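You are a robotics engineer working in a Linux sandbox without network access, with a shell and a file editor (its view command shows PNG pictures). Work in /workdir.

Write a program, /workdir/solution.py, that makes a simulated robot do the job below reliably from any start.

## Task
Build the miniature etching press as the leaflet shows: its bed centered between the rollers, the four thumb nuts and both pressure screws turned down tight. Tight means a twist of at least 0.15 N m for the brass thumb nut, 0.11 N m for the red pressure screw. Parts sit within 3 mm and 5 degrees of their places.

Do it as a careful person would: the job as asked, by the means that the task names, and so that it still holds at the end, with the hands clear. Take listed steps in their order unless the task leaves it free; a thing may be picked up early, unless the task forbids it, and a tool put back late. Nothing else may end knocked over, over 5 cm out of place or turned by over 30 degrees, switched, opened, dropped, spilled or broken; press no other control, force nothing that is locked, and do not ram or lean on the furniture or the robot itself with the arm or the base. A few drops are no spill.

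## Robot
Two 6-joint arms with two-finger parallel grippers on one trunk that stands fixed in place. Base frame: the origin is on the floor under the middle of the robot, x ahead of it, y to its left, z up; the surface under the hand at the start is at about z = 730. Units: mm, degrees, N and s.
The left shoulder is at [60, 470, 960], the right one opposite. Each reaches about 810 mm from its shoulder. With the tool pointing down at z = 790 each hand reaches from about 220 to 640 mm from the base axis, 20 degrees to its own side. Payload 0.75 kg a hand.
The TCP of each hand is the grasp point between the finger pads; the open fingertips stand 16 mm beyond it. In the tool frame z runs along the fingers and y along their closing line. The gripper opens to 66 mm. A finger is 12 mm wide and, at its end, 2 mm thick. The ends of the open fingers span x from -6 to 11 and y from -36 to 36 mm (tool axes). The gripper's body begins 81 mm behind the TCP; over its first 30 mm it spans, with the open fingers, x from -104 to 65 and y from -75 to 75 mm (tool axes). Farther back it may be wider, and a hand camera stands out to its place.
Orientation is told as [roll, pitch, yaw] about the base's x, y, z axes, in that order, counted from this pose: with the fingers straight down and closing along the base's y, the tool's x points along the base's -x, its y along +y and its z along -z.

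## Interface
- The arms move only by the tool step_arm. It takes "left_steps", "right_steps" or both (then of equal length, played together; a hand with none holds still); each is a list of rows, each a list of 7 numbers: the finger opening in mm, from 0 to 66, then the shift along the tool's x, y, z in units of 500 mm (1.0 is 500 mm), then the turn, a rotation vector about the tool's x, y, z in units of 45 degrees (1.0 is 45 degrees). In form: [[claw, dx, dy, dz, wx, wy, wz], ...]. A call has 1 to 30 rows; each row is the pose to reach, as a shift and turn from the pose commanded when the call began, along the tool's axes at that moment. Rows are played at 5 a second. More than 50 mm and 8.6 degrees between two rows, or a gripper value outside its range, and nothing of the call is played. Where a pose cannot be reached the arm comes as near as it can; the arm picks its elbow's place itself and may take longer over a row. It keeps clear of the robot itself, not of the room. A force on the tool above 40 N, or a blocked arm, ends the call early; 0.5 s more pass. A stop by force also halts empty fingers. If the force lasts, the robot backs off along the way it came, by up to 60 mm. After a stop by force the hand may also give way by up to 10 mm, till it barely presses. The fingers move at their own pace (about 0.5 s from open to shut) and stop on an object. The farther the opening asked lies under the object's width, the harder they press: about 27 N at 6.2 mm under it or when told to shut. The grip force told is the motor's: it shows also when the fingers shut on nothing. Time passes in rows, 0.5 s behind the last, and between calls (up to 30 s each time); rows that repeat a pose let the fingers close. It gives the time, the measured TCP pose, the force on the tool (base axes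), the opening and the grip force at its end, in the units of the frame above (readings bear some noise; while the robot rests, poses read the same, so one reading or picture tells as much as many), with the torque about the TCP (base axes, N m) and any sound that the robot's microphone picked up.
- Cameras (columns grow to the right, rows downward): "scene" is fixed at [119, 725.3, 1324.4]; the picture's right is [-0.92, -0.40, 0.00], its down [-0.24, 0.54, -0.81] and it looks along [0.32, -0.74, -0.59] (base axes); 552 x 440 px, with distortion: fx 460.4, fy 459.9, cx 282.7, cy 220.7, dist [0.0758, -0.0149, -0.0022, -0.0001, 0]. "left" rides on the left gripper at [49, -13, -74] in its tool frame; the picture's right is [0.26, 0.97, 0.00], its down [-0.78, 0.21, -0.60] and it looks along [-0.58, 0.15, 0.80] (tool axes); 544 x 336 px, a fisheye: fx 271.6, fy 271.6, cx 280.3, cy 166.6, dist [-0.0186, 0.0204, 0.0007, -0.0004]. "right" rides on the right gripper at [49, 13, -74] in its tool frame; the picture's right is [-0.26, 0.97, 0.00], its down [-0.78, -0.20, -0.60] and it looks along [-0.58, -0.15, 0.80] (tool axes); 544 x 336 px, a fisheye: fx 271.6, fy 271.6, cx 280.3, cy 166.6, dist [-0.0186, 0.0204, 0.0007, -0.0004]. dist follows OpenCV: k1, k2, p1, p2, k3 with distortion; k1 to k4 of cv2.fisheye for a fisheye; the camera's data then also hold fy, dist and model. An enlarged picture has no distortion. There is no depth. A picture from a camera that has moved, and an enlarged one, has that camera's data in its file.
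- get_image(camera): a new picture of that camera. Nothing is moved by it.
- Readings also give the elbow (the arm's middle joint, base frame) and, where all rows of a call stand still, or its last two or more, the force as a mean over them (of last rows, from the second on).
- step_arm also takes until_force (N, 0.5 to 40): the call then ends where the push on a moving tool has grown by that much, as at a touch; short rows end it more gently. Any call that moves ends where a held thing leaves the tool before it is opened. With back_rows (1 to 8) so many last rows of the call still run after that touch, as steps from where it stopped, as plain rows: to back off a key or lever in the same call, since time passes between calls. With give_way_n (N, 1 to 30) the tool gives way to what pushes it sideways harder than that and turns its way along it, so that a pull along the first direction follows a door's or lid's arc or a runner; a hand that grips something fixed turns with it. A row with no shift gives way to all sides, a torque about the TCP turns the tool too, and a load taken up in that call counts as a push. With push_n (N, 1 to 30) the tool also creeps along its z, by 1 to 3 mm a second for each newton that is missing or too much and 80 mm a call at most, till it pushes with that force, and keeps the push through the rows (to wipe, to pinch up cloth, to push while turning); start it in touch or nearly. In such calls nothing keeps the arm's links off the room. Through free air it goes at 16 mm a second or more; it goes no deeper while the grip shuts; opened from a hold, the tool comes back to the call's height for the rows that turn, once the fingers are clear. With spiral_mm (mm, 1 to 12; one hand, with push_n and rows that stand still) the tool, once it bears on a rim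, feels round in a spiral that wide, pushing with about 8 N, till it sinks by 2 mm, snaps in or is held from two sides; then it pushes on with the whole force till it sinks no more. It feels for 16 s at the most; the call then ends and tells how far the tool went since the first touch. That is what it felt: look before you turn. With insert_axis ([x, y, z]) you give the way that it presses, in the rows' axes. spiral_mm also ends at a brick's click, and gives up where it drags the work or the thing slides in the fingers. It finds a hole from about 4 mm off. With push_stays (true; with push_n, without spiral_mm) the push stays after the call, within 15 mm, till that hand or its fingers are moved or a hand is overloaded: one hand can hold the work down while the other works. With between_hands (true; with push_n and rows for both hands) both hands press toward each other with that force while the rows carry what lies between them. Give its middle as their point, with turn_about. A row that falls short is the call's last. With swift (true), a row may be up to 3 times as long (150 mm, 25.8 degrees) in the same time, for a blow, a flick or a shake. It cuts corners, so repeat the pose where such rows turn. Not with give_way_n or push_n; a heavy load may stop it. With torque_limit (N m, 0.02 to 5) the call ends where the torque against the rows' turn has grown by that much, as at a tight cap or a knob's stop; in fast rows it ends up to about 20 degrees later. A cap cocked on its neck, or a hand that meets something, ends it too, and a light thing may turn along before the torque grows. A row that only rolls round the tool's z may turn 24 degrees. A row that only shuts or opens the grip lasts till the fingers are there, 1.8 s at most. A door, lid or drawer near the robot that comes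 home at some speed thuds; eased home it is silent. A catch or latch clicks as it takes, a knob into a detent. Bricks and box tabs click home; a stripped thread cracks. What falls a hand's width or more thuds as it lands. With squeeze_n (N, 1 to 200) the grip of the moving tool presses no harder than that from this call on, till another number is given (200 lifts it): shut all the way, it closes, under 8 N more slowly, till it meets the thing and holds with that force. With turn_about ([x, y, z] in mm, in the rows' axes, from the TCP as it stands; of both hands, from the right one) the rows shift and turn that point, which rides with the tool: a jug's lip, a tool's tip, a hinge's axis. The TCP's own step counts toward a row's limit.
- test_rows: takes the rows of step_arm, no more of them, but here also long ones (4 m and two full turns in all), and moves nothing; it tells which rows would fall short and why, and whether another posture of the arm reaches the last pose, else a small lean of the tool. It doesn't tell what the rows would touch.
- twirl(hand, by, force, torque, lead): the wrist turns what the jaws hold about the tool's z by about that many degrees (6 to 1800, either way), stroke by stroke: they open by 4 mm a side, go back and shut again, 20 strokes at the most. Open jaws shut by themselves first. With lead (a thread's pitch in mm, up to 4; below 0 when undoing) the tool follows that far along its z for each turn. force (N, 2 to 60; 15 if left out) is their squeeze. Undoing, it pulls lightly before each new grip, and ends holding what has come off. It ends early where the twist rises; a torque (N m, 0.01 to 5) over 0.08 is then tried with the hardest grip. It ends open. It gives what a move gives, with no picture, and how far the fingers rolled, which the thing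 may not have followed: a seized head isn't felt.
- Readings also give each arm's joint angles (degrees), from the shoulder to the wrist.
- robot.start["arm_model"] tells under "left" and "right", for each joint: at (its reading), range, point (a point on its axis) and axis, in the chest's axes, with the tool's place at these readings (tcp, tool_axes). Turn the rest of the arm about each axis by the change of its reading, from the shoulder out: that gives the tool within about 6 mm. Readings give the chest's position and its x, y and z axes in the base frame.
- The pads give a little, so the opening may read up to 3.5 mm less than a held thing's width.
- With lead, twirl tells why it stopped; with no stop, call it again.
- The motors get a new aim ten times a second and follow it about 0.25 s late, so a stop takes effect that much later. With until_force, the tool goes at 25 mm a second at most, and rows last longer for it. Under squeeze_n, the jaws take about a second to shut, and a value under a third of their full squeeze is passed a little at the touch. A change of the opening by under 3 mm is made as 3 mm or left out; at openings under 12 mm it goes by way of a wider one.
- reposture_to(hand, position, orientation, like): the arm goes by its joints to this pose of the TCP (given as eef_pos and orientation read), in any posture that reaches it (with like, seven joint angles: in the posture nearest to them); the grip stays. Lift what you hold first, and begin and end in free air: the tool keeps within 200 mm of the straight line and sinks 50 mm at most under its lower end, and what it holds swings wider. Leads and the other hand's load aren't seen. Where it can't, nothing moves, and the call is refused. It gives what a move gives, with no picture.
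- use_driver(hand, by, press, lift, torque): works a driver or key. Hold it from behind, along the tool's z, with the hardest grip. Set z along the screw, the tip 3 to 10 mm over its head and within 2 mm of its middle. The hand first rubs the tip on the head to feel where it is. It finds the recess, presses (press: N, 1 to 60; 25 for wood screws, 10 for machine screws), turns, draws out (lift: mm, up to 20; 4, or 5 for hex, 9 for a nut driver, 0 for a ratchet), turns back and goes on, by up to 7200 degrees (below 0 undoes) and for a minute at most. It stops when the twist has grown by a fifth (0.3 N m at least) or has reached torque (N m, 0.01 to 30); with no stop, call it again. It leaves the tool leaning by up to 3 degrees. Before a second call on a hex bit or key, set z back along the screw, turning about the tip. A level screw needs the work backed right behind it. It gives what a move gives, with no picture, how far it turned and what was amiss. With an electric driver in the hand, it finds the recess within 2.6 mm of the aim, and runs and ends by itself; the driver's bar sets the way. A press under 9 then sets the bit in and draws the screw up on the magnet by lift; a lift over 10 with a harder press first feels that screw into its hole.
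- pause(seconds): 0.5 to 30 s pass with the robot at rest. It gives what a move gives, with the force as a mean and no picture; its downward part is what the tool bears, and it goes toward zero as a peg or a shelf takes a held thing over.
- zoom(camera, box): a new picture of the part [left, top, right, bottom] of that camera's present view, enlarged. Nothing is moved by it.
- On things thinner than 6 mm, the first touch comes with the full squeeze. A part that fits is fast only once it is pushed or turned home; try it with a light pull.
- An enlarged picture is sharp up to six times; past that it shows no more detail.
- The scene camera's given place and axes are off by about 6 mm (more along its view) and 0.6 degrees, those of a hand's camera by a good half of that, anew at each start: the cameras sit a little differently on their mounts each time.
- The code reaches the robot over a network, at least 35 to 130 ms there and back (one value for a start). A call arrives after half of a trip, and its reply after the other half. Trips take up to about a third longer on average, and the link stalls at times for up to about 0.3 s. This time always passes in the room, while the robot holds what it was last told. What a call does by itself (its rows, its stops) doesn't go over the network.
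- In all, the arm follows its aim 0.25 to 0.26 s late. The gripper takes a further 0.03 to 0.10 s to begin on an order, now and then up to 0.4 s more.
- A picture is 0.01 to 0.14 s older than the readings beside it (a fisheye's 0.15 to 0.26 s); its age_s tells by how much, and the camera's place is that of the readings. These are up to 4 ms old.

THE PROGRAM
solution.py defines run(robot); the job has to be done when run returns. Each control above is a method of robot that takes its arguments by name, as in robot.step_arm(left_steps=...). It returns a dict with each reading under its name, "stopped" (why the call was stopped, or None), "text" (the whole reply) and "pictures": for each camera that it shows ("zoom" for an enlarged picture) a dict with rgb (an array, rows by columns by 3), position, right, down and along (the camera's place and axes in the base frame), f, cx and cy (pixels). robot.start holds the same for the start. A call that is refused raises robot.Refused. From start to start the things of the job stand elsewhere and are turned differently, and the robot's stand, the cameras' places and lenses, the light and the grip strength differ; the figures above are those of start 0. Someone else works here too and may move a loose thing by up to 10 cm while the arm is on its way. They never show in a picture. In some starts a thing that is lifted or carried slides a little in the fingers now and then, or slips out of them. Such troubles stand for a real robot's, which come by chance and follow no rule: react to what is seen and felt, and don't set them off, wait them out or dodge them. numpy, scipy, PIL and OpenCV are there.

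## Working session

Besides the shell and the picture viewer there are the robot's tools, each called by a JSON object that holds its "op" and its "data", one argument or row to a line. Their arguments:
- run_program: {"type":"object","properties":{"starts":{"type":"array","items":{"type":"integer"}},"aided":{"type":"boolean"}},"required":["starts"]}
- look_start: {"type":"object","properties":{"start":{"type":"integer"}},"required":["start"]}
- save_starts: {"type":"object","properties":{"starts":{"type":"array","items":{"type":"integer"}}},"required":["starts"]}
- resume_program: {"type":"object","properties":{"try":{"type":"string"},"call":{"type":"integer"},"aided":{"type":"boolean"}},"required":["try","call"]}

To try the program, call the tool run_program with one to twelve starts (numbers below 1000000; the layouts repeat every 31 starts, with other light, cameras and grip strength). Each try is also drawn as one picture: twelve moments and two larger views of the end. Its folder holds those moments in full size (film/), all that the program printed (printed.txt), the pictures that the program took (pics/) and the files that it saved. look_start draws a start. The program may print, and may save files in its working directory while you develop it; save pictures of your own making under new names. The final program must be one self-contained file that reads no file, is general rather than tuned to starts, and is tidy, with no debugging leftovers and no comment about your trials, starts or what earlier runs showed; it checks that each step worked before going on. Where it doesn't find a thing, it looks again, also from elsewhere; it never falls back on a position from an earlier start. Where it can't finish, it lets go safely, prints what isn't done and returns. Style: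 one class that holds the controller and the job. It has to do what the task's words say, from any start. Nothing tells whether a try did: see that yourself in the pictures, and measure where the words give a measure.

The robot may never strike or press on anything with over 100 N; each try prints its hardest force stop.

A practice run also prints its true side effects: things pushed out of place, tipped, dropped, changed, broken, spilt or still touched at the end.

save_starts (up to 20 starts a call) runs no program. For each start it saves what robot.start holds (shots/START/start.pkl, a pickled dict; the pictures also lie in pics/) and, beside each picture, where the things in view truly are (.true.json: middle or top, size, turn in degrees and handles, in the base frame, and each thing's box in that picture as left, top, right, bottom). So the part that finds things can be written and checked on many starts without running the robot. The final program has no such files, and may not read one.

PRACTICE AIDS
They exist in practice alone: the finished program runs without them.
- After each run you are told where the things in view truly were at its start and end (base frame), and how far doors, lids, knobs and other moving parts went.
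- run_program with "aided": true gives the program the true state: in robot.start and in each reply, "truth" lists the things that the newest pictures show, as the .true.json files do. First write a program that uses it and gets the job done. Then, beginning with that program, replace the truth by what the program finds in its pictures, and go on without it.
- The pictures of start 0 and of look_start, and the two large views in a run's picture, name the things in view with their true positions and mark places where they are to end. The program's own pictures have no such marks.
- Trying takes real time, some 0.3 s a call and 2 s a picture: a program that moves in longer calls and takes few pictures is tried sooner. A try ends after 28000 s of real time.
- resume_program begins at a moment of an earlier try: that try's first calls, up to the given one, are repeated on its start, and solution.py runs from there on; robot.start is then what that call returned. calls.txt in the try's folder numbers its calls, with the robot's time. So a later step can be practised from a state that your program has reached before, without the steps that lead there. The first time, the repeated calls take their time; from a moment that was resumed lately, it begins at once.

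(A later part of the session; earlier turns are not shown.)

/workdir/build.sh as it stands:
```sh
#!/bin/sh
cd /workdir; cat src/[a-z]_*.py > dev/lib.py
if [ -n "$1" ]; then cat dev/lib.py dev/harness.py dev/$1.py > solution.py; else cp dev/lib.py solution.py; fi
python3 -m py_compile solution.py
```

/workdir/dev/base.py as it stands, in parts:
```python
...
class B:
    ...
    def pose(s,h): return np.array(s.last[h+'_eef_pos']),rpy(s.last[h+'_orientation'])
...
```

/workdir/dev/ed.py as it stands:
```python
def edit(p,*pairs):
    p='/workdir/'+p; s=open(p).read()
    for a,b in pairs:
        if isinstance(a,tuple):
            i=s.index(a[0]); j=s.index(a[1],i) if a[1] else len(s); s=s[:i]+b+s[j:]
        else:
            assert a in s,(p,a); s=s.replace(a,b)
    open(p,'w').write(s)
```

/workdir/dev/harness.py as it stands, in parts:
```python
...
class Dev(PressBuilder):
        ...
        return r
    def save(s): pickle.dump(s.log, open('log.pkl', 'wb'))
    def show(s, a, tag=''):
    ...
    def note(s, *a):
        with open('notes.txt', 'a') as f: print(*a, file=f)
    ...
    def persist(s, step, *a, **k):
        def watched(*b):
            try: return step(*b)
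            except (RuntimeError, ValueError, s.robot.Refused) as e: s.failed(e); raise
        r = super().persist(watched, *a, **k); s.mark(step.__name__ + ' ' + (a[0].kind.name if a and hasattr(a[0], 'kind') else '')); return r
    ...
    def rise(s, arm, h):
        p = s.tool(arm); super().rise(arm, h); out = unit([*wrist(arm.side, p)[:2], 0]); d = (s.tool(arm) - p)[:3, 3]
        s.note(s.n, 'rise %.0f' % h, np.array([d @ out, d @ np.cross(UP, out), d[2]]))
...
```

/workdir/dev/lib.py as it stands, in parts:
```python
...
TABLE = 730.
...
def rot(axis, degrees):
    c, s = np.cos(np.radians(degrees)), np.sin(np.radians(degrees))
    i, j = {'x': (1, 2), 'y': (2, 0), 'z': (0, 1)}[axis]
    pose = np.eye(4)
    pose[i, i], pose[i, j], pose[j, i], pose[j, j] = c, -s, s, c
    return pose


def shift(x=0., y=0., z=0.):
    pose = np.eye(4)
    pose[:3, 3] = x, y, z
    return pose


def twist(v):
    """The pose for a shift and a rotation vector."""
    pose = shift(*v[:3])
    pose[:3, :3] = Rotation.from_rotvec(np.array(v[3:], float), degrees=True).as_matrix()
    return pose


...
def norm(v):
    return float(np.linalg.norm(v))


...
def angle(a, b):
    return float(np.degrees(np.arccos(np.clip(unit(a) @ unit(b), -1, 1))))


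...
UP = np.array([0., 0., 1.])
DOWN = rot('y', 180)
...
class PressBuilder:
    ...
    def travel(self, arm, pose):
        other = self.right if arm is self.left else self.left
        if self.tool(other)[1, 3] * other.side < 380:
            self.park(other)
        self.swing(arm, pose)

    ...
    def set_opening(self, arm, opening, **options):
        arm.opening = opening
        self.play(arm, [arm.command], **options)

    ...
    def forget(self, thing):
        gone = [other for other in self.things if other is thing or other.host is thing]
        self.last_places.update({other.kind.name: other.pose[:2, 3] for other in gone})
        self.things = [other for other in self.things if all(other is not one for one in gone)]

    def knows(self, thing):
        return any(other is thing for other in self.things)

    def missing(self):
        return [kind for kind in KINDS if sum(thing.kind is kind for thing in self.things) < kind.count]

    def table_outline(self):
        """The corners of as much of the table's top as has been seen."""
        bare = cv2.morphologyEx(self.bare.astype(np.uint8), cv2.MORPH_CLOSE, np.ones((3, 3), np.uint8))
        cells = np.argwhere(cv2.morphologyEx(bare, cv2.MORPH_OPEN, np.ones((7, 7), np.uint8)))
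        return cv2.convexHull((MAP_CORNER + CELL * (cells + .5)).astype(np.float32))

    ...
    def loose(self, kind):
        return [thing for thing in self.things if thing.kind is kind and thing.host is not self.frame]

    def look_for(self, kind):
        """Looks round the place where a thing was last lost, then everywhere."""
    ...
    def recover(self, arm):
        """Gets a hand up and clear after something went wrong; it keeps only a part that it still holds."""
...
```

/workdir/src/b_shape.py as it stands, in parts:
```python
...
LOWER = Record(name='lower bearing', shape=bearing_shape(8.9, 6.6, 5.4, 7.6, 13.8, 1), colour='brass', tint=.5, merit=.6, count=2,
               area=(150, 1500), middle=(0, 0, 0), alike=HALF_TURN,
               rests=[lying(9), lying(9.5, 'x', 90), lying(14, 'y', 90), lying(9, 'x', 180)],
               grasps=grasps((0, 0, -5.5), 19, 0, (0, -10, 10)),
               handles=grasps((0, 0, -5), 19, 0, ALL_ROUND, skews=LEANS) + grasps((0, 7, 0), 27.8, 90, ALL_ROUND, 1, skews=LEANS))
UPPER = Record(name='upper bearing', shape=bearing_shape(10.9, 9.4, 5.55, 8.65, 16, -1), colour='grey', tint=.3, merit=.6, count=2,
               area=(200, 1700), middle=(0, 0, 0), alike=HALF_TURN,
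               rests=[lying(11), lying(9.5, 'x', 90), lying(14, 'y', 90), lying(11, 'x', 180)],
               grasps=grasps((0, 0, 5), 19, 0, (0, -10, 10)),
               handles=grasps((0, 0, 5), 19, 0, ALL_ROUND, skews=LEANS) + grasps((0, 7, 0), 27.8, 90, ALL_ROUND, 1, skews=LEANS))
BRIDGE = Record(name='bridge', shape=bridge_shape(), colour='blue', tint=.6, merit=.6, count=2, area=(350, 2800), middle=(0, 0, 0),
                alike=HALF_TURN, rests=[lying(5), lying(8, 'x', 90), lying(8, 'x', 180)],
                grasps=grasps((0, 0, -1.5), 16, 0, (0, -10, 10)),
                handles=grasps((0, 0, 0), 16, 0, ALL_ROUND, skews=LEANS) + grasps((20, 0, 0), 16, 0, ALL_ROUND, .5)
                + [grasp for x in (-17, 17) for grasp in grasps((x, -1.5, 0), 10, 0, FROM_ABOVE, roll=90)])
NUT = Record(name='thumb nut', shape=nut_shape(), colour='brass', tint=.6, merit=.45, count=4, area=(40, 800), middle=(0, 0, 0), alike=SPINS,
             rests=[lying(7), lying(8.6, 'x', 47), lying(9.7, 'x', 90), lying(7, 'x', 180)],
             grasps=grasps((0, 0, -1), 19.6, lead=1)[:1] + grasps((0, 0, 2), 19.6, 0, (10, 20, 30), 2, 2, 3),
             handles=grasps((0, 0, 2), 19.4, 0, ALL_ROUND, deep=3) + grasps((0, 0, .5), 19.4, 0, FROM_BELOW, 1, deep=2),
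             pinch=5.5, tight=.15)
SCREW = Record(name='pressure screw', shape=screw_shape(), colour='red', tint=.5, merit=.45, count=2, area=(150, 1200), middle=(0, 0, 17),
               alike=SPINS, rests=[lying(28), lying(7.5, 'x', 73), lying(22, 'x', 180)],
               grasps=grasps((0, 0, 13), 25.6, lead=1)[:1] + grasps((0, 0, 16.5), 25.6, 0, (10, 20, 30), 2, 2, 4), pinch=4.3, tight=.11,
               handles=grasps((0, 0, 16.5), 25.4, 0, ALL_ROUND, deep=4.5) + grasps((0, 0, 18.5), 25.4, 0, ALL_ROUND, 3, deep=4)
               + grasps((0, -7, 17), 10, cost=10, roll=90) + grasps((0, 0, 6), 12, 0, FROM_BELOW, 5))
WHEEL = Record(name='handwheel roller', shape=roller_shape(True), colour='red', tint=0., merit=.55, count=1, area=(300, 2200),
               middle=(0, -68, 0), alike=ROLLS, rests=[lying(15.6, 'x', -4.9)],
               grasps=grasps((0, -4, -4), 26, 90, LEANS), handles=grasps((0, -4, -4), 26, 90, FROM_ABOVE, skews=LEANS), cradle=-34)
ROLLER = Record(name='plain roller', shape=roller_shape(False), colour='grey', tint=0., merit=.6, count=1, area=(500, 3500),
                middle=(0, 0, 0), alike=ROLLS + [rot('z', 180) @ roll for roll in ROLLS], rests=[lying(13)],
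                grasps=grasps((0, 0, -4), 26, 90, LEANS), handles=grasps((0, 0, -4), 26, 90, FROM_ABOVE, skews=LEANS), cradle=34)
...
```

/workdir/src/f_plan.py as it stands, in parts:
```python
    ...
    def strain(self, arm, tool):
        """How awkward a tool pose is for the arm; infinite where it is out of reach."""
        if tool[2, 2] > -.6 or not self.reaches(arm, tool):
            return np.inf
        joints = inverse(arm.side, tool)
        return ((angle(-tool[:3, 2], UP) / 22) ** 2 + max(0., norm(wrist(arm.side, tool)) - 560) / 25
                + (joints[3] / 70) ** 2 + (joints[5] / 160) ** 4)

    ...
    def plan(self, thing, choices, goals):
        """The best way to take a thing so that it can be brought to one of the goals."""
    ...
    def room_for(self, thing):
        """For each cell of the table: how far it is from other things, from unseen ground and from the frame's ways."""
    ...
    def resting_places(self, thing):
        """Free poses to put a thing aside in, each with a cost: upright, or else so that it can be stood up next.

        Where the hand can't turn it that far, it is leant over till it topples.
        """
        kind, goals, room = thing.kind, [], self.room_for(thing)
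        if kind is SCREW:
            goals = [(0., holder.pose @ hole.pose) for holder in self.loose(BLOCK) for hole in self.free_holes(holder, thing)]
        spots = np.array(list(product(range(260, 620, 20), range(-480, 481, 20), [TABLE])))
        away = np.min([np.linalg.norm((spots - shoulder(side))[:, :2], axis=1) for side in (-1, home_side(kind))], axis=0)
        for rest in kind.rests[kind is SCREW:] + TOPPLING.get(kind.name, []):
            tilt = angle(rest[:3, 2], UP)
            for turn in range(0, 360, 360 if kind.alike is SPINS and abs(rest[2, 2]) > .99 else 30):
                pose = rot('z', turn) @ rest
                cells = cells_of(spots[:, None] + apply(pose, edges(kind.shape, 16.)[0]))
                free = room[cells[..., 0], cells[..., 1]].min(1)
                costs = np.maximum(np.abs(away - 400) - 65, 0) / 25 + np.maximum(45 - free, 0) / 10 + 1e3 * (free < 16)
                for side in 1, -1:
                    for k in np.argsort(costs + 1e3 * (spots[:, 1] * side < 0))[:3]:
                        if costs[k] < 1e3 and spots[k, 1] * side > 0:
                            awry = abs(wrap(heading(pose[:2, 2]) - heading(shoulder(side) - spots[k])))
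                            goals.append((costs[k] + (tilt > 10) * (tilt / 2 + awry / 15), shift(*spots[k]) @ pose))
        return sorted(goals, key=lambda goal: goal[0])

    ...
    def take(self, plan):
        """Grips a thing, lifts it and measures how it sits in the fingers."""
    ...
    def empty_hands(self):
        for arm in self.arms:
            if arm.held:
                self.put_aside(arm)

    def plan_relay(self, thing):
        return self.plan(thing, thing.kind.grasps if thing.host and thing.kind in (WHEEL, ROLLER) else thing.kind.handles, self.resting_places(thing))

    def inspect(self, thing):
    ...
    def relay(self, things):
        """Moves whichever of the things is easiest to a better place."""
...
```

```bash
cd /workdir; python3 - <<'E'
exec(open('dev/ed.py').read())
edit('src/f_plan.py',
("""                costs = np.maximum(np.abs(away - 400) - 65, 0) / 25 + np.maximum(45 - free, 0) / 10 + 1e3 * (free < 16)
""","""                costs = np.maximum(np.abs(away - 400) - 65, 0) / 25 + np.maximum(45 - free, 0) / 10 + 1e3 * (free < 16) + (tilt > 10) * cramped
"""),
("""        for rest in kind.rests[kind is SCREW:]""","""        cramped = np.maximum(440 - away, 0) / 20 + 3 * (spots[:, 0] < 380) + 5 * (np.linalg.norm(spots - thing.pose[:3, 3], axis=1) < 60)
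        for rest in kind.rests[kind is SCREW:]"""),
("""        return self.plan(thing, thing.kind.grasps if thing.host and thing.kind in (WHEEL, ROLLER) else thing.kind.handles, self.resting_places(thing))
""","""        cradled = thing.host and thing.kind in (WHEEL, ROLLER)
        return self.plan(thing, thing.kind.grasps if cradled else thing.kind.handles, self.resting_places(thing))
"""))
E
./build.sh full; cd dev; export OMP_NUM_THREADS=1 OPENBLAS_NUM_THREADS=1; (timeout 570 python3 offmc.py drop 148 200 > /tmp/m1 2>&1 & timeout 570 python3 offmc.py drop 100 148 > /tmp/m2 2>&1; wait); wc -l /tmp/m1 /tmp/m2; grep -h '!!!!\|Error' /tmp/m1 /tmp/m2 | awk '{print $1,$2,$3,$4,$5,$6, substr($0,length($0)-260)}'; cat /tmp/m1 /tmp/m2 | grep -o "<" | wc -l; grep -c "can be taken" /tmp/m1 /tmp/m2
```

```text
   46 /tmp/m1
   44 /tmp/m2
   90 total
153 L9 8s [330. -13. 0.] 400,380)c0.0 t0 r524 t0 r:handw(575,-189)c0.2 t10 r530 t0 l:bed(503,173)c0.5 t10 r518 t10 <plain roller r0 (691,-137)> (the plain roller is out of reach) (the plain roller is out of reach) (the plain roller is out of reach) !!!! the plain roller is out of reach
163 L19 5s [334. -12. 2.] 550,417)c0.0 t0 r523 t0 r:handw(572,-114)c1.3 t20 r534 t0 l:bed(510,218)c0.5 t10 r520 t10 <plain roller r0 (698,-149)> (the plain roller is out of reach) (the plain roller is out of reach) (the plain roller is out of reach) !!!! the plain roller is out of reach
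176 L8 7s [303. -19. 0.] t0 l:bed(466,239)c0.5 t10 r514 t10 <plain roller r0 (642,-52)> (the plain roller is out of reach) <plain roller r0 (653,-83)> (the plain roller is out of reach) <plain roller r0 (633,-69)> (the plain roller is out of reach) !!!! the plain roller is out of reach
177 L9 7s [329. -15. 5.] 5 t11 A(520,-420,745 t4) r:handw(520,-420)c0.1 t4 r529 t0 l:bed(503,173)c0.5 t10 r525 t10 <plain roller r0 (680,-112)> (the plain roller is out of reach) (the plain roller is out of reach) (the plain roller is out of reach) !!!! the plain roller is out of reach
190 L22 20s [283. 45. 3.] 19)> r:thumb(468,-319)c58.4 t50 A(500,-380,739 t90) r:thumb(500,-380)c10.6 t40 A(460,-380,737 t0) r:thumb(460,-380)c0.0 t0 r549 t0 (the thumb nut is out of reach) (the thumb nut is out of reach) (the thumb nut is out of reach) !!!! the thumb nut is out of reach
101 L5 13s [289. -13. 11.] (400,160)c0.0 t0 r499 t0 r:handw(512,-117)c0.2 t10 r511 t0 l:bed(485,263)c0.7 t10 r566 t10 <plain roller r0 (657,-92)> (the plain roller is out of reach) (the plain roller is out of reach) (the plain roller is out of reach) !!!! the plain roller is out of reach
115 L19 8s [325. -16. 1.] 3 t0 r:handw(572,-114)c1.3 t20 r525 t0 <bed r0 (482,239)> l:bed(482,239)c0.5 t10 r519 t10 <plain roller r0 (711,-117)> (the plain roller is out of reach) (the plain roller is out of reach) (the plain roller is out of reach) !!!! the plain roller is out of reach
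116 L20 8s [306. -17. 1.] r(340,374)c0.0 t0 r514 t0 r:handw(506,-81)c0.7 t10 r516 t0 l:bed(389,250)c0.5 t10 r514 t10 <plain roller r0 (667,-95)> (the plain roller is out of reach) (the plain roller is out of reach) (the plain roller is out of reach) !!!! the plain roller is out of reach
133 L13 10s [286. -26. 4.] -20.] FRAME r->[284. -26.] <lower bearing r2 (626,-9)> l:lower(374,266)c1.1 t0 r589 t0 <lower bearing r3 (623,24)> (the lower bearing is out of reach) (the lower bearing is out of reach) (the lower bearing is out of reach) !!!! the lower bearing is out of reach
326
/tmp/m1:0
/tmp/m2:0
```

```bash
cd /workdir; grep "^190 " /tmp/m1; cat dev/x18.py
```

```text
190 L22 20s [283.  45.   3.] r:thumb(234,71)c1.3 t10 A(420,-380,737 t0) r:thumb(221,-41)c0.8 t10 A(500,-380,737 t0) FRAME r->[312.  80.] FRAME l->[270.  87.] FRAME l->[273.  43.] l:lower(553,251)c0.0 t0 r524 t0 <lower bearing r2 (477,7)> r:lower(477,7)c49.2 t20 A(420,-280,744 t90) r:lower(420,-280)c17.4 t41 A(420,-300,739 t0) r:lower(420,-300)c1.6 t10 r590 t10 r:handw(371,-88)c0.1 t0 r561 t0 l:bed(401,193)c0.4 t10 r527 t10 r:plain(438,-74)c0.2 t0 r551 t10 l:upper(258,264)c0.5 t10 r543 t10 l:upper(502,384)c0.1 t0 r453 t0 l:bridg(290,355)c0.0 t0 r527 t0 l:bridg(420,383)c0.0 t0 r453 t0 <thumb nut r1 (215,-88)> r:thumb(283,-252)c3.4 t10 r586 t10 Lturn r:thumb(420,-380)c1.8 t0 r595 t0 Lturn <thumb nut r3 (468,-319)> r:thumb(468,-319)c58.4 t50 A(500,-380,739 t90) r:thumb(500,-380)c10.6 t40 A(460,-380,737 t0) r:thumb(460,-380)c0.0 t0 r549 t0 (the thumb nut is out of reach) (the thumb nut is out of reach) (the thumb nut is out of reach) !!!! the thumb nut is out of reach
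def run(robot):
    s=Dev(robot,'042_start40/state_1106')
    try:
        s.persist(s.screw_on, SCREWED[5])
    except RuntimeError as e: print('gave up',e)
    finally: s.save()
```

```bash
cd /workdir; python3 - <<'E'
exec(open('dev/ed.py').read())
edit('src/f_plan.py',
("""                costs = np.maximum(np.abs(away - 400) - 65, 0) / 25 + np.maximum(45 - free, 0) / 10 + 1e3 * (free < 16) + (tilt > 10) * cramped
""","""                costs = remote + (tilt > 10) * cramped + np.maximum(45 - free, 0) / 10 + 1e3 * (free < 16)
"""),
("""        cramped = np""","""        brink = np.array([cv2.pointPolygonTest(outline, spot[:2].tolist(), True) for spot in spots])
        remote = np.maximum(np.abs(away - 400) - 65, 0) / 25 + np.maximum(120 - brink, 0) / 50
        cramped = np"""),
("kind, goals, room = thing.kind, [], self.room_for(thing)","kind, goals, room, outline = thing.kind, [], self.room_for(thing), self.table_outline()"))
E
cat > dev/x19.py <<'E'
def run(robot):
    s=Dev(robot); rng=np.random.default_rng(int(abs(robot.start['left_eef_pos'][0])*10))
    def truth(kind):
        w={'thumb nut':'nut','pressure screw':'pressure'}.get(kind.name,kind.name.split()[0])
        return sorted({(tuple(t['centre']),t.get('tilt')) for t in s.truth['all'] if w in t['name']})
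    def tumble(t):
        if not s.knows(t): return
        plan=s.plan_relay(t)
        if plan.cost==np.inf: return
        s.take(plan); arm=plan.arm
        places=[p for p in s.resting_places(t) if p[1][2,3]<TABLE+26 and p[1][1,3]*arm.side>0]
        spot=places[0][1][:3,3]
        for _ in range(200):
            a=rng.uniform(0,360)
            tool=shift(*spot[:2],TABLE+rng.uniform(70,110))@twist([0,0,0,*(rng.uniform(35,52)*np.array([np.cos(a),np.sin(a),0]))])@rot('z',rng.uniform(0,360))@DOWN
            if s.strain(arm,tool)<9: break
        s.travel(arm,tool); s.set_opening(arm,50); arm.held=None; t.pose=tool@arm.grip; s.forget(t); s.rise(arm,60)
        s.note(s.n,'#### TUMBLED',t.kind.name)
    def stand(kind):
        for _ in range(6):
            s.empty_hands()
            if kind in s.missing(): s.look_for(kind)
            if kind in s.missing(): s.note(s.n,'#### LOST',truth(kind)); raise RuntimeError('lost')
            wrong=[t for t in s.loose(kind) if t.pose[2,2]<.9]
            s.note(s.n,'#### STATE',kind.name,[(t.pose[:3,3].round().tolist(),round(angle(t.pose[:3,2],UP))) for t in s.loose(kind)],'TRUE',truth(kind))
            if not wrong: return
            s.relay(wrong)
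        raise RuntimeError('not upright')
    try:
        for f in s.calibrate,s.survey: s.persist(f)
        for kind in BRIDGE,NUT,LOWER,UPPER,SCREW,BRIDGE:
            for t in s.loose(kind):
                try:
                    s.persist(lambda: tumble(t),tries=2); s.persist(lambda: stand(kind),tries=3)
                except RuntimeError as e:
                    print('gave up',kind.name,e); s.note(s.n,'#### GAVE UP',kind.name,e)
                    for arm in s.arms: s.recover(arm)
    finally: s.save()
E
python3 - <<'E'
exec(open('/workdir/dev/ed.py').read())
edit('dev/harness.py',("    def save(s): pickle.dump(s.log, open('log.pkl', 'wb'))","    def save(s): pickle.dump(s.log, open('log.pkl', 'wb'))"))
E
./build.sh x19; df -h /workdir | tail -1
```

```text
/dev/vda        252G   12G   70G  15% /
```

{"op": "run_program", "data": {
  "starts": [124,128,132,145],
  "aided": true
}}

```text
start 124: the program crashed; ended at 171 s after 154 calls; force stops 0; side effects: none; picture: runs/050_start124/film.png
truly, at the start (base frame, mm): handwheel roller middle [567.0, -181.0, 755.0], turned -78.0 degrees; miniature press bed middle [524.0, 153.0, 734.0], turned -96.0 degrees; plain steel roller middle [631.0, -158.0, 755.0], turned -78.0 degrees; brass lower bearing middle [387.0, -49.0, 739.0], turned -52.0 degrees; black upper bearing middle [461.0, 235.0, 741.0], turned 49.0 degrees; press bridge middle [509.0, 374.0, 736.0], turned 41.0 degrees; brass lower bearing middle [623.0, 229.0, 739.0], turned 142.0 degrees; black upper bearing middle [547.0, 238.0, 741.0], turned -111.0 degrees; press bridge middle [366.0, 377.0, 736.0], turned -75.0 degrees; brass thumb nut middle [458.0, -86.0, 737.0], turned -87.0 degrees; brass thumb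 nut middle [347.0, -113.0, 737.0], turned -63.0 degrees; red pressure screw middle [482.0, -220.0, 758.0], turned -107.0 degrees; brass thumb nut middle [388.0, -219.0, 737.0], turned -67.0 degrees; brass thumb nut middle [333.0, -214.0, 737.0], turned -107.0 degrees; red pressure screw middle [468.0, -270.0, 758.0], turned -107.0 degrees; miniature press frame middle [515.0, 30.0, 782.0], turned -90.0 degrees
truly, at the end (base frame, mm): handwheel roller middle [567.0, -181.0, 755.0], turned -78.0 degrees; miniature press bed middle [524.0, 153.0, 734.0], turned -96.0 degrees; plain steel roller middle [631.0, -158.0, 755.0], turned -78.0 degrees; brass lower bearing middle [387.0, -49.0, 739.0], turned -52.0 degrees; black upper bearing middle [461.0, 235.0, 741.0], turned 49.0 degrees; press bridge middle [432.0, 310.0, 736.0], turned -166.0 degrees; brass lower bearing middle [623.0, 229.0, 739.0], turned 142.0 degrees; press bridge middle [517.0, 418.0, 738.0], turned -67.0 degrees; brass thumb nut middle [458.0, -86.0, 737.0], turned -87.0 degrees; brass thumb nut middle [347.0, -113.0, 737.0], turned -63.0 degrees; red pressure screw middle [482.0, -220.0, 758.0], turned -107.0 degrees; brass thumb nut middle [388.0, -219.0, 737.0], turned -67.0 degrees; brass thumb nut middle [333.0, -214.0, 737.0], turned -107.0 degrees; red pressure screw middle [468.0, -270.0, 758.0], turned -107.0 degrees; screw block middle [475.0, -245.0, 741.0], turned -107.0 degrees; miniature press frame middle [515.0, 30.0, 782.0], turned -90.0 degrees
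Traceback (most recent call last):
  File "solution.py", line 2066, in run
    s.persist(lambda: tumble(t),tries=2); s.persist(lambda: stand(kind),tries=3)
                                          ~~~~~~~~~^^^^^^^^^^^^^^^^^^^^^^^^^^^^^
  File "solution.py", line 1989, in persist
    r = super().persist(watched, *a, **k); s.mark(step.__name__ + ' ' + (a[0].kind.name if a and hasattr(a[0], 'kind') else '')); return r
  File "solution.py", line 1858, in persist
    return step(*arguments)
  File "solution.py", line 1987, in watched
    try: return step(*b)
                ~~~~^^^^
  File "solution.py", line 2066, in <lambda>
    s.persist(lambda: tumble(t),tries=2); s.persist(lambda: stand(kind),tries=3)
                                                            ~~~~~^^^^^^
  File "solution.py", line 2059, in stand
    s.relay(wrong)
    ~~~~~~~^^^^^^^
  File "solution.py", line 1426, in relay
    self.put_aside(plan.arm)
    ~~~~~~~~~~~~~~^^^^^^^^^^
  File "solution.py", line 1977, in put_aside
    s.note(s.n, '-- aside', arm.held.kind.name); super().put_aside(arm); s.note(s.n, 'put at', arm.goal[:3, 3])
                                                 ~~~~~~~~~~~~~~~~~^^^^^
  File "solution.py", line 1394, in put_aside
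    self.let_go(arm)
    ~~~~~~~~~~~^^^^^
  File "solution.py", line 2015, in let_go
    k = arm.held.kind.name; p = s.tool(arm); n = s.n; super().let_go(arm); h = arm.name + '_eef_pos'; P = [np.array(e[3][h]) for e in s.log[-5:] if h in e[3]]
                                                      ~~~~~~~~~~~~~~^^^^^
  File "solution.py", line 1369, in let_go
    self.rise(arm, 40, unit(UP - closing * closing[2]) if abs(closing[2]) > .4 else UP)
    ~~~~~~~~~^^^^^^^^^^^^^^^^^^^^^^^^^^^^^^^^^^^^^^^^^^^^^^^^^^^^^^^^^^^^^^^^^^^^^^^^^^
TypeError: Dev.rise() takes 3 positional arguments but 4 were given

start 128: the program crashed; ended at 131 s after 113 calls; force stops 0; side effects: none; picture: runs/050_start128/film.png
truly, at the start (base frame, mm): handwheel roller middle [406.0, -129.0, 755.0], turned -123.0 degrees; miniature press bed middle [385.0, 214.0, 734.0], turned -59.0 degrees; plain steel roller middle [469.0, -157.0, 755.0], turned -123.0 degrees; brass lower bearing middle [368.0, 325.0, 739.0], turned -176.0 degrees; black upper bearing middle [525.0, 357.0, 741.0], turned 113.0 degrees; press bridge middle [229.0, 309.0, 736.0], turned 101.0 degrees; brass lower bearing middle [563.0, 248.0, 739.0], turned 159.0 degrees; black upper bearing middle [268.0, 374.0, 741.0], turned 120.0 degrees; press bridge middle [562.0, 87.0, 736.0], turned -3.0 degrees; brass thumb nut middle [227.0, -67.0, 737.0], turned -114.0 degrees; brass thumb nut middle [312.0, -106.0, 737.0], turned 97.0 degrees; red pressure screw middle [458.0, -303.0, 758.0], turned -118.0 degrees; brass thumb nut middle [258.0, -143.0, 737.0], turned -107.0 degrees; brass thumb nut middle [209.0, -239.0, 737.0], turned -91.0 degrees; red pressure screw middle [433.0, -349.0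, 758.0], turned -118.0 degrees; miniature press frame middle [415.0, 30.0, 782.0], turned -90.0 degrees
truly, at the end (base frame, mm): handwheel roller middle [406.0, -129.0, 755.0], turned -123.0 degrees; miniature press bed middle [385.0, 214.0, 734.0], turned -59.0 degrees; plain steel roller middle [469.0, -157.0, 755.0], turned -123.0 degrees; brass lower bearing middle [368.0, 325.0, 739.0], turned -176.0 degrees; black upper bearing middle [525.0, 357.0, 741.0], turned 113.0 degrees; press bridge middle [516.0, 464.0, 736.0], turned -90.0 degrees; brass lower bearing middle [563.0, 248.0, 739.0], turned 159.0 degrees; black upper bearing middle [268.0, 374.0, 741.0], turned 120.0 degrees; press bridge middle [562.0, 87.0, 736.0], turned -3.0 degrees; brass thumb nut middle [227.0, -67.0, 737.0], turned -114.0 degrees; brass thumb nut middle [312.0, -106.0, 737.0], turned 97.0 degrees; red pressure screw middle [458.0, -303.0, 758.0], turned -118.0 degrees; brass thumb nut middle [258.0, -143.0, 737.0], turned -107.0 degrees; brass thumb nut middle [209.0, -239.0, 737.0], turned -91.0 degrees; red pressure screw middle [433.0, -349.0, 758.0], turned -118.0 degrees; screw block middle [445.0, -326.0, 741.0], turned -118.0 degrees
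ion.py")["run"](Robot())
  File "solution.py", line 2066, in run
    s.persist(lambda: tumble(t),tries=2); s.persist(lambda: stand(kind),tries=3)
    ~~~~~~~~~^^^^^^^^^^^^^^^^^^^^^^^^^^^
  File "solution.py", line 1989, in persist
    r = super().persist(watched, *a, **k); s.mark(step.__name__ + ' ' + (a[0].kind.name if a and hasattr(a[0], 'kind') else '')); return r
  File "solution.py", line 1858, in persist
    return step(*arguments)
  File "solution.py", line 1987, in watched
    try: return step(*b)
                ~~~~^^^^
  File "solution.py", line 2066, in <lambda>
    s.persist(lambda: tumble(t),tries=2); s.persist(lambda: stand(kind),tries=3)
                      ~~~~~~^^^
  File "solution.py", line 2042, in tumble
    s.take(plan); arm=plan.arm
    ~~~~~~^^^^^^
  File "solution.py", line 1975, in take
    s.note(s.n, '-- take', plan.arm.name, plan.thing.kind.name, plan.thing.pose[:3, 3], 'cost %.1f' % plan.cost, 'tilt %.0f' % angle(-(plan.thing.pose @ plan.tool)[:3, 2], UP), 't', s.reading['t']); super().take(plan)
                                                                                                                                                                                                       ~~~~~~~~~~~~^^^^^^
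  File "solution.py", line 1347, in take
    self.grip(plan)
    ~~~~~~~~~^^^^^^
  File "solution.py", line 1334, in grip
    self.close_in(plan)
    ~~~~~~~~~~~~~^^^^^^
  File "solution.py", line 1307, in close_in
    self.empty_hands()
    ~~~~~~~~~~~~~~~~^^
  File "solution.py", line 1403, in empty_hands
    self.put_aside(arm)
    ~~~~~~~~~~~~~~^^^^^
  File "solution.py", line 1977, in put_aside
    s.note(s.n, '-- aside', arm.held.kind.name); super().put_aside(arm); s.note(s.n, 'put at', arm.goal[:3, 3])
                                                 ~~~~~~~~~~~~~~~~~^^^^^
  File "solution.py", line 1394, in put_aside
    self.let_go(arm)
    ~~~~~~~~~~~^^^^^
  File "solution.py", line 2015, in let_go
    k = arm.held.kind.name; p = s.tool(arm); n = s.n; super().let_go(arm); h = arm.name + '_eef_pos'; P = [np.array(e[3][h]) for e in s.log[-5:] if h in e[3]]
                                                      ~~~~~~~~~~~~~~^^^^^
  File "solution.py", line 1369, in let_go
    self.rise(arm, 40, unit(UP - closing * closing[2]) if abs(closing[2]) > .4 else UP)
    ~~~~~~~~~^^^^^^^^^^^^^^^^^^^^^^^^^^^^^^^^^^^^^^^^^^^^^^^^^^^^^^^^^^^^^^^^^^^^^^^^^^
TypeError: Dev.rise() takes 3 positional arguments but 4 were given

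start 132: the program crashed; ended at 182 s after 164 calls; force stops 0; side effects: ep bridge1 is still touched; picture: runs/050_start132/film.png
truly, at the start (base frame, mm): handwheel roller middle [524.0, -133.0, 755.0], turned -88.0 degrees; miniature press bed middle [466.0, 239.0, 734.0], turned -93.0 degrees; plain steel roller middle [591.0, -120.0, 755.0], turned -88.0 degrees; brass lower bearing middle [617.0, 170.0, 739.0], turned 59.0 degrees; black upper bearing middle [533.0, -29.0, 741.0], turned -113.0 degrees; press bridge middle [318.0, 46.0, 736.0], turned 176.0 degrees; brass lower bearing middle [324.0, 129.0, 739.0], turned -28.0 degrees; black upper bearing middle [324.0, 269.0, 741.0], turned -85.0 degrees; press bridge middle [426.0, 364.0, 736.0], turned -91.0 degrees; brass thumb nut middle [436.0, -44.0, 737.0], turned -107.0 degrees; brass thumb nut middle [301.0, -67.0, 737.0], turned -100.0 degrees; red pressure screw middle [467.0, -263.0, 758.0], turned -60.0 degrees; brass thumb nut middle [448.0, -142.0, 737.0], turned -78.0 degrees; brass thumb nut middle [392.0, -210.0, 737.0], turned -102.0 degrees; red pressure screw middle [493.0, -308.0, 758.0], turned -60.0 degrees; miniature press frame middle [465.0, 80.0, 782.0], turned -90.0 degrees
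truly, at the end (base frame, mm): handwheel roller middle [524.0, -133.0, 755.0], turned -88.0 degrees; miniature press bed middle [466.0, 239.0, 734.0], turned -93.0 degrees; plain steel roller middle [591.0, -120.0, 755.0], turned -88.0 degrees; brass lower bearing middle [617.0, 170.0, 739.0], turned 59.0 degrees; black upper bearing middle [533.0, -29.0, 741.0], turned -113.0 degrees; press bridge middle [446.0, 451.0, 736.0], turned 56.0 degrees; press bridge middle [470.0, 353.0, 739.0], turned -61.0 degrees; brass thumb nut middle [436.0, -44.0, 737.0], turned -107.0 degrees; brass thumb nut middle [301.0, -67.0, 737.0], turned -100.0 degrees; red pressure screw middle [467.0, -263.0, 758.0], turned -60.0 degrees; brass thumb nut middle [448.0, -142.0, 737.0], turned -78.0 degrees; brass thumb nut middle [392.0, -210.0, 737.0], turned -102.0 degrees; red pressure screw middle [493.0, -308.0, 758.0], turned -60.0 degrees; miniature press frame middle [465.0, 80.0, 782.0], turned -90.0 degrees; screw block middle [480.0, -285.0, 741.0], turned -60.0 degrees; leaflet middle [770.0, 29.0, 863.0], turned -87.0 degrees
Traceback (most recent call last):
  File "solution.py", line 2066, in run
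    s.persist(lambda: tumble(t),tries=2); s.persist(lambda: stand(kind),tries=3)
                                          ~~~~~~~~~^^^^^^^^^^^^^^^^^^^^^^^^^^^^^
  File "solution.py", line 1989, in persist
    r = super().persist(watched, *a, **k); s.mark(step.__name__ + ' ' + (a[0].kind.name if a and hasattr(a[0], 'kind') else '')); return r
  File "solution.py", line 1858, in persist
    return step(*arguments)
  File "solution.py", line 1987, in watched
    try: return step(*b)
                ~~~~^^^^
  File "solution.py", line 2066, in <lambda>
    s.persist(lambda: tumble(t),tries=2); s.persist(lambda: stand(kind),tries=3)
                                                            ~~~~~^^^^^^
  File "solution.py", line 2059, in stand
    s.relay(wrong)
    ~~~~~~~^^^^^^^
  File "solution.py", line 1426, in relay
    self.put_aside(plan.arm)
    ~~~~~~~~~~~~~~^^^^^^^^^^
  File "solution.py", line 1977, in put_aside
    s.note(s.n, '-- aside', arm.held.kind.name); super().put_aside(arm); s.note(s.n, 'put at', arm.goal[:3, 3])
                                                 ~~~~~~~~~~~~~~~~~^^^^^
  File "solution.py", line 1394, in put_aside
    self.let_go(arm)
    ~~~~~~~~~~~^^^^^
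  File "solution.py", line 2015, in let_go
    k = arm.held.kind.name; p = s.tool(arm); n = s.n; super().let_go(arm); h = arm.name + '_eef_pos'; P = [np.array(e[3][h]) for e in s.log[-5:] if h in e[3]]
                                                      ~~~~~~~~~~~~~~^^^^^
  File "solution.py", line 1369, in let_go
    self.rise(arm, 40, unit(UP - closing * closing[2]) if abs(closing[2]) > .4 else UP)
    ~~~~~~~~~^^^^^^^^^^^^^^^^^^^^^^^^^^^^^^^^^^^^^^^^^^^^^^^^^^^^^^^^^^^^^^^^^^^^^^^^^^
TypeError: Dev.rise() takes 3 positional arguments but 4 were given

start 145: the program crashed; ended at 151 s after 141 calls; force stops 0; side effects: ep bridge0 is still touched; picture: runs/050_start145/film.png
truly, at the start (base frame, mm): handwheel roller middle [445.0, -156.0, 755.0], turned -90.0 degrees; miniature press bed middle [427.0, 219.0, 734.0], turned -105.0 degrees; plain steel roller middle [513.0, -147.0, 755.0], turned -90.0 degrees; brass lower bearing middle [415.0, -55.0, 739.0], turned -78.0 degrees; black upper bearing middle [531.0, 437.0, 741.0], turned -170.0 degrees; press bridge middle [273.0, 245.0, 736.0], turned -40.0 degrees; brass lower bearing middle [563.0, 346.0, 739.0], turned -170.0 degrees; black upper bearing middle [472.0, 441.0, 741.0], turned -6.0 degrees; press bridge middle [430.0, 351.0, 736.0], turned -166.0 degrees; brass thumb nut middle [255.0, -25.0, 737.0], turned 99.0 degrees; brass thumb nut middle [249.0, -90.0, 737.0], turned -60.0 degrees; red pressure screw middle [389.0, -205.0, 739.0], turned -48.0 degrees; brass thumb nut middle [308.0, -144.0, 737.0], turned -56.0 degrees; brass thumb nut middle [243.0, -141.0, 737.0], turned -42.0 degrees; red pressure screw middle [488.0, -320.0, 758.0], turned -80.0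 degrees; miniature press frame middle [415.0, 80.0, 782.0], turned -90.0 degrees
truly, at the end (base frame, mm): handwheel roller middle [445.0, -156.0, 755.0], turned -90.0 degrees; miniature press bed middle [427.0, 219.0, 734.0], turned -105.0 degrees; plain steel roller middle [513.0, -147.0, 755.0], turned -90.0 degrees; brass lower bearing middle [415.0, -55.0, 739.0], turned -78.0 degrees; black upper bearing middle [531.0, 437.0, 741.0], turned -170.0 degrees; press bridge middle [507.0, 323.0, 739.0], turned -150.0 degrees; brass lower bearing middle [563.0, 346.0, 739.0], turned -170.0 degrees; black upper bearing middle [472.0, 441.0, 741.0], turned -6.0 degrees; press bridge middle [430.0, 351.0, 736.0], turned -166.0 degrees; brass thumb nut middle [255.0, -25.0, 737.0], turned 99.0 degrees; brass thumb nut middle [249.0, -90.0, 737.0], turned -60.0 degrees; red pressure screw middle [389.0, -205.0, 739.0], turned -48.0 degrees; brass thumb nut middle [308.0, -144.0, 737.0], turned -56.0 degrees; brass thumb nut middle [243.0, -141.0, 737.0], turned -42.0 degrees; red pressure screw middle [488.0, -320.0, 758.0], turned -80.0 degrees; miniature press frame middle [415.0, 80.0, 782.0], turned -90.0 degrees
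102 STOP step_arm stopped in row 10 (left hand): the held thing left the tool; the commanded pose is now the measured one
102 once more: stopped in row 10 (left hand): the held thing left the tool; the commanded pose is now the measured one
Traceback (most recent call last):
  File "solution.py", line 2066, in run
    s.persist(lambda: tumble(t),tries=2); s.persist(lambda: stand(kind),tries=3)
                                          ~~~~~~~~~^^^^^^^^^^^^^^^^^^^^^^^^^^^^^
  File "solution.py", line 1989, in persist
    r = super().persist(watched, *a, **k); s.mark(step.__name__ + ' ' + (a[0].kind.name if a and hasattr(a[0], 'kind') else '')); return r
  File "solution.py", line 1858, in persist
    return step(*arguments)
  File "solution.py", line 1987, in watched
    try: return step(*b)
                ~~~~^^^^
  File "solution.py", line 2066, in <lambda>
    s.persist(lambda: tumble(t),tries=2); s.persist(lambda: stand(kind),tries=3)
                                                            ~~~~~^^^^^^
  File "solution.py", line 2059, in stand
    s.relay(wrong)
    ~~~~~~~^^^^^^^
  File "solution.py", line 1426, in relay
    self.put_aside(plan.arm)
    ~~~~~~~~~~~~~~^^^^^^^^^^
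  File "solution.py", line 1977, in put_aside
    s.note(s.n, '-- aside', arm.held.kind.name); super().put_aside(arm); s.note(s.n, 'put at', arm.goal[:3, 3])
                                                 ~~~~~~~~~~~~~~~~~^^^^^
  File "solution.py", line 1394, in put_aside
    self.let_go(arm)
    ~~~~~~~~~~~^^^^^
  File "solution.py", line 2015, in let_go
    k = arm.held.kind.name; p = s.tool(arm); n = s.n; super().let_go(arm); h = arm.name + '_eef_pos'; P = [np.array(e[3][h]) for e in s.log[-5:] if h in e[3]]
                                                      ~~~~~~~~~~~~~~^^^^^
  File "solution.py", line 1369, in let_go
    self.rise(arm, 40, unit(UP - closing * closing[2]) if abs(closing[2]) > .4 else UP)
    ~~~~~~~~~^^^^^^^^^^^^^^^^^^^^^^^^^^^^^^^^^^^^^^^^^^^^^^^^^^^^^^^^^^^^^^^^^^^^^^^^^^
TypeError: Dev.rise() takes 3 positional arguments but 4 were given
```

```bash
cd /workdir; cat build.sh; ls; ls dev; wc -l src/*
```

```text
#!/bin/sh
cd /workdir; cat src/[a-z]_*.py > dev/lib.py
if [ -n "$1" ]; then cat dev/lib.py dev/harness.py dev/$1.py > solution.py; else cp dev/lib.py solution.py; fi
python3 -m py_compile solution.py
__pycache__
build.sh
dev
mont.py
pics
runs
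shots
show.sh
solution.py
src
start0
base.py
beliefs.npy
c1.py
calls.py
chk.py
dims.py
dims2.py
e1.py
e2.py
e3.py
e4.py
ed.py
f1.py
f2.py
final_047.py
full.py
geo.py
harness.py
hops.py
hops2.py
k1.py
k2.py
k3.py
lib.py
m0.py
masks.py
nt.sh
offall.sh
offmc.py
offplan.py
pp.py
r1.py
r2.py
refit.py
replay.py
rises.py
seatstats.py
state.py
t1.py
t2.py
tight.py
topmap.py
util.py
vis.py
x1.py
x10.py
x11.py
x12.py
x13.py
x14.py
x15.py
x16.py
x17.py
x18.py
x19.py
x2.py
x3.py
x4.py
x5.py
x6.py
x7.py
x8.py
x9.py
   130 src/a_geo.py
   305 src/b_shape.py
   192 src/c_vis.py
   181 src/d_core.py
   389 src/e_look.py
   532 src/f_plan.py
   169 src/g_job.py
  1898 total
```

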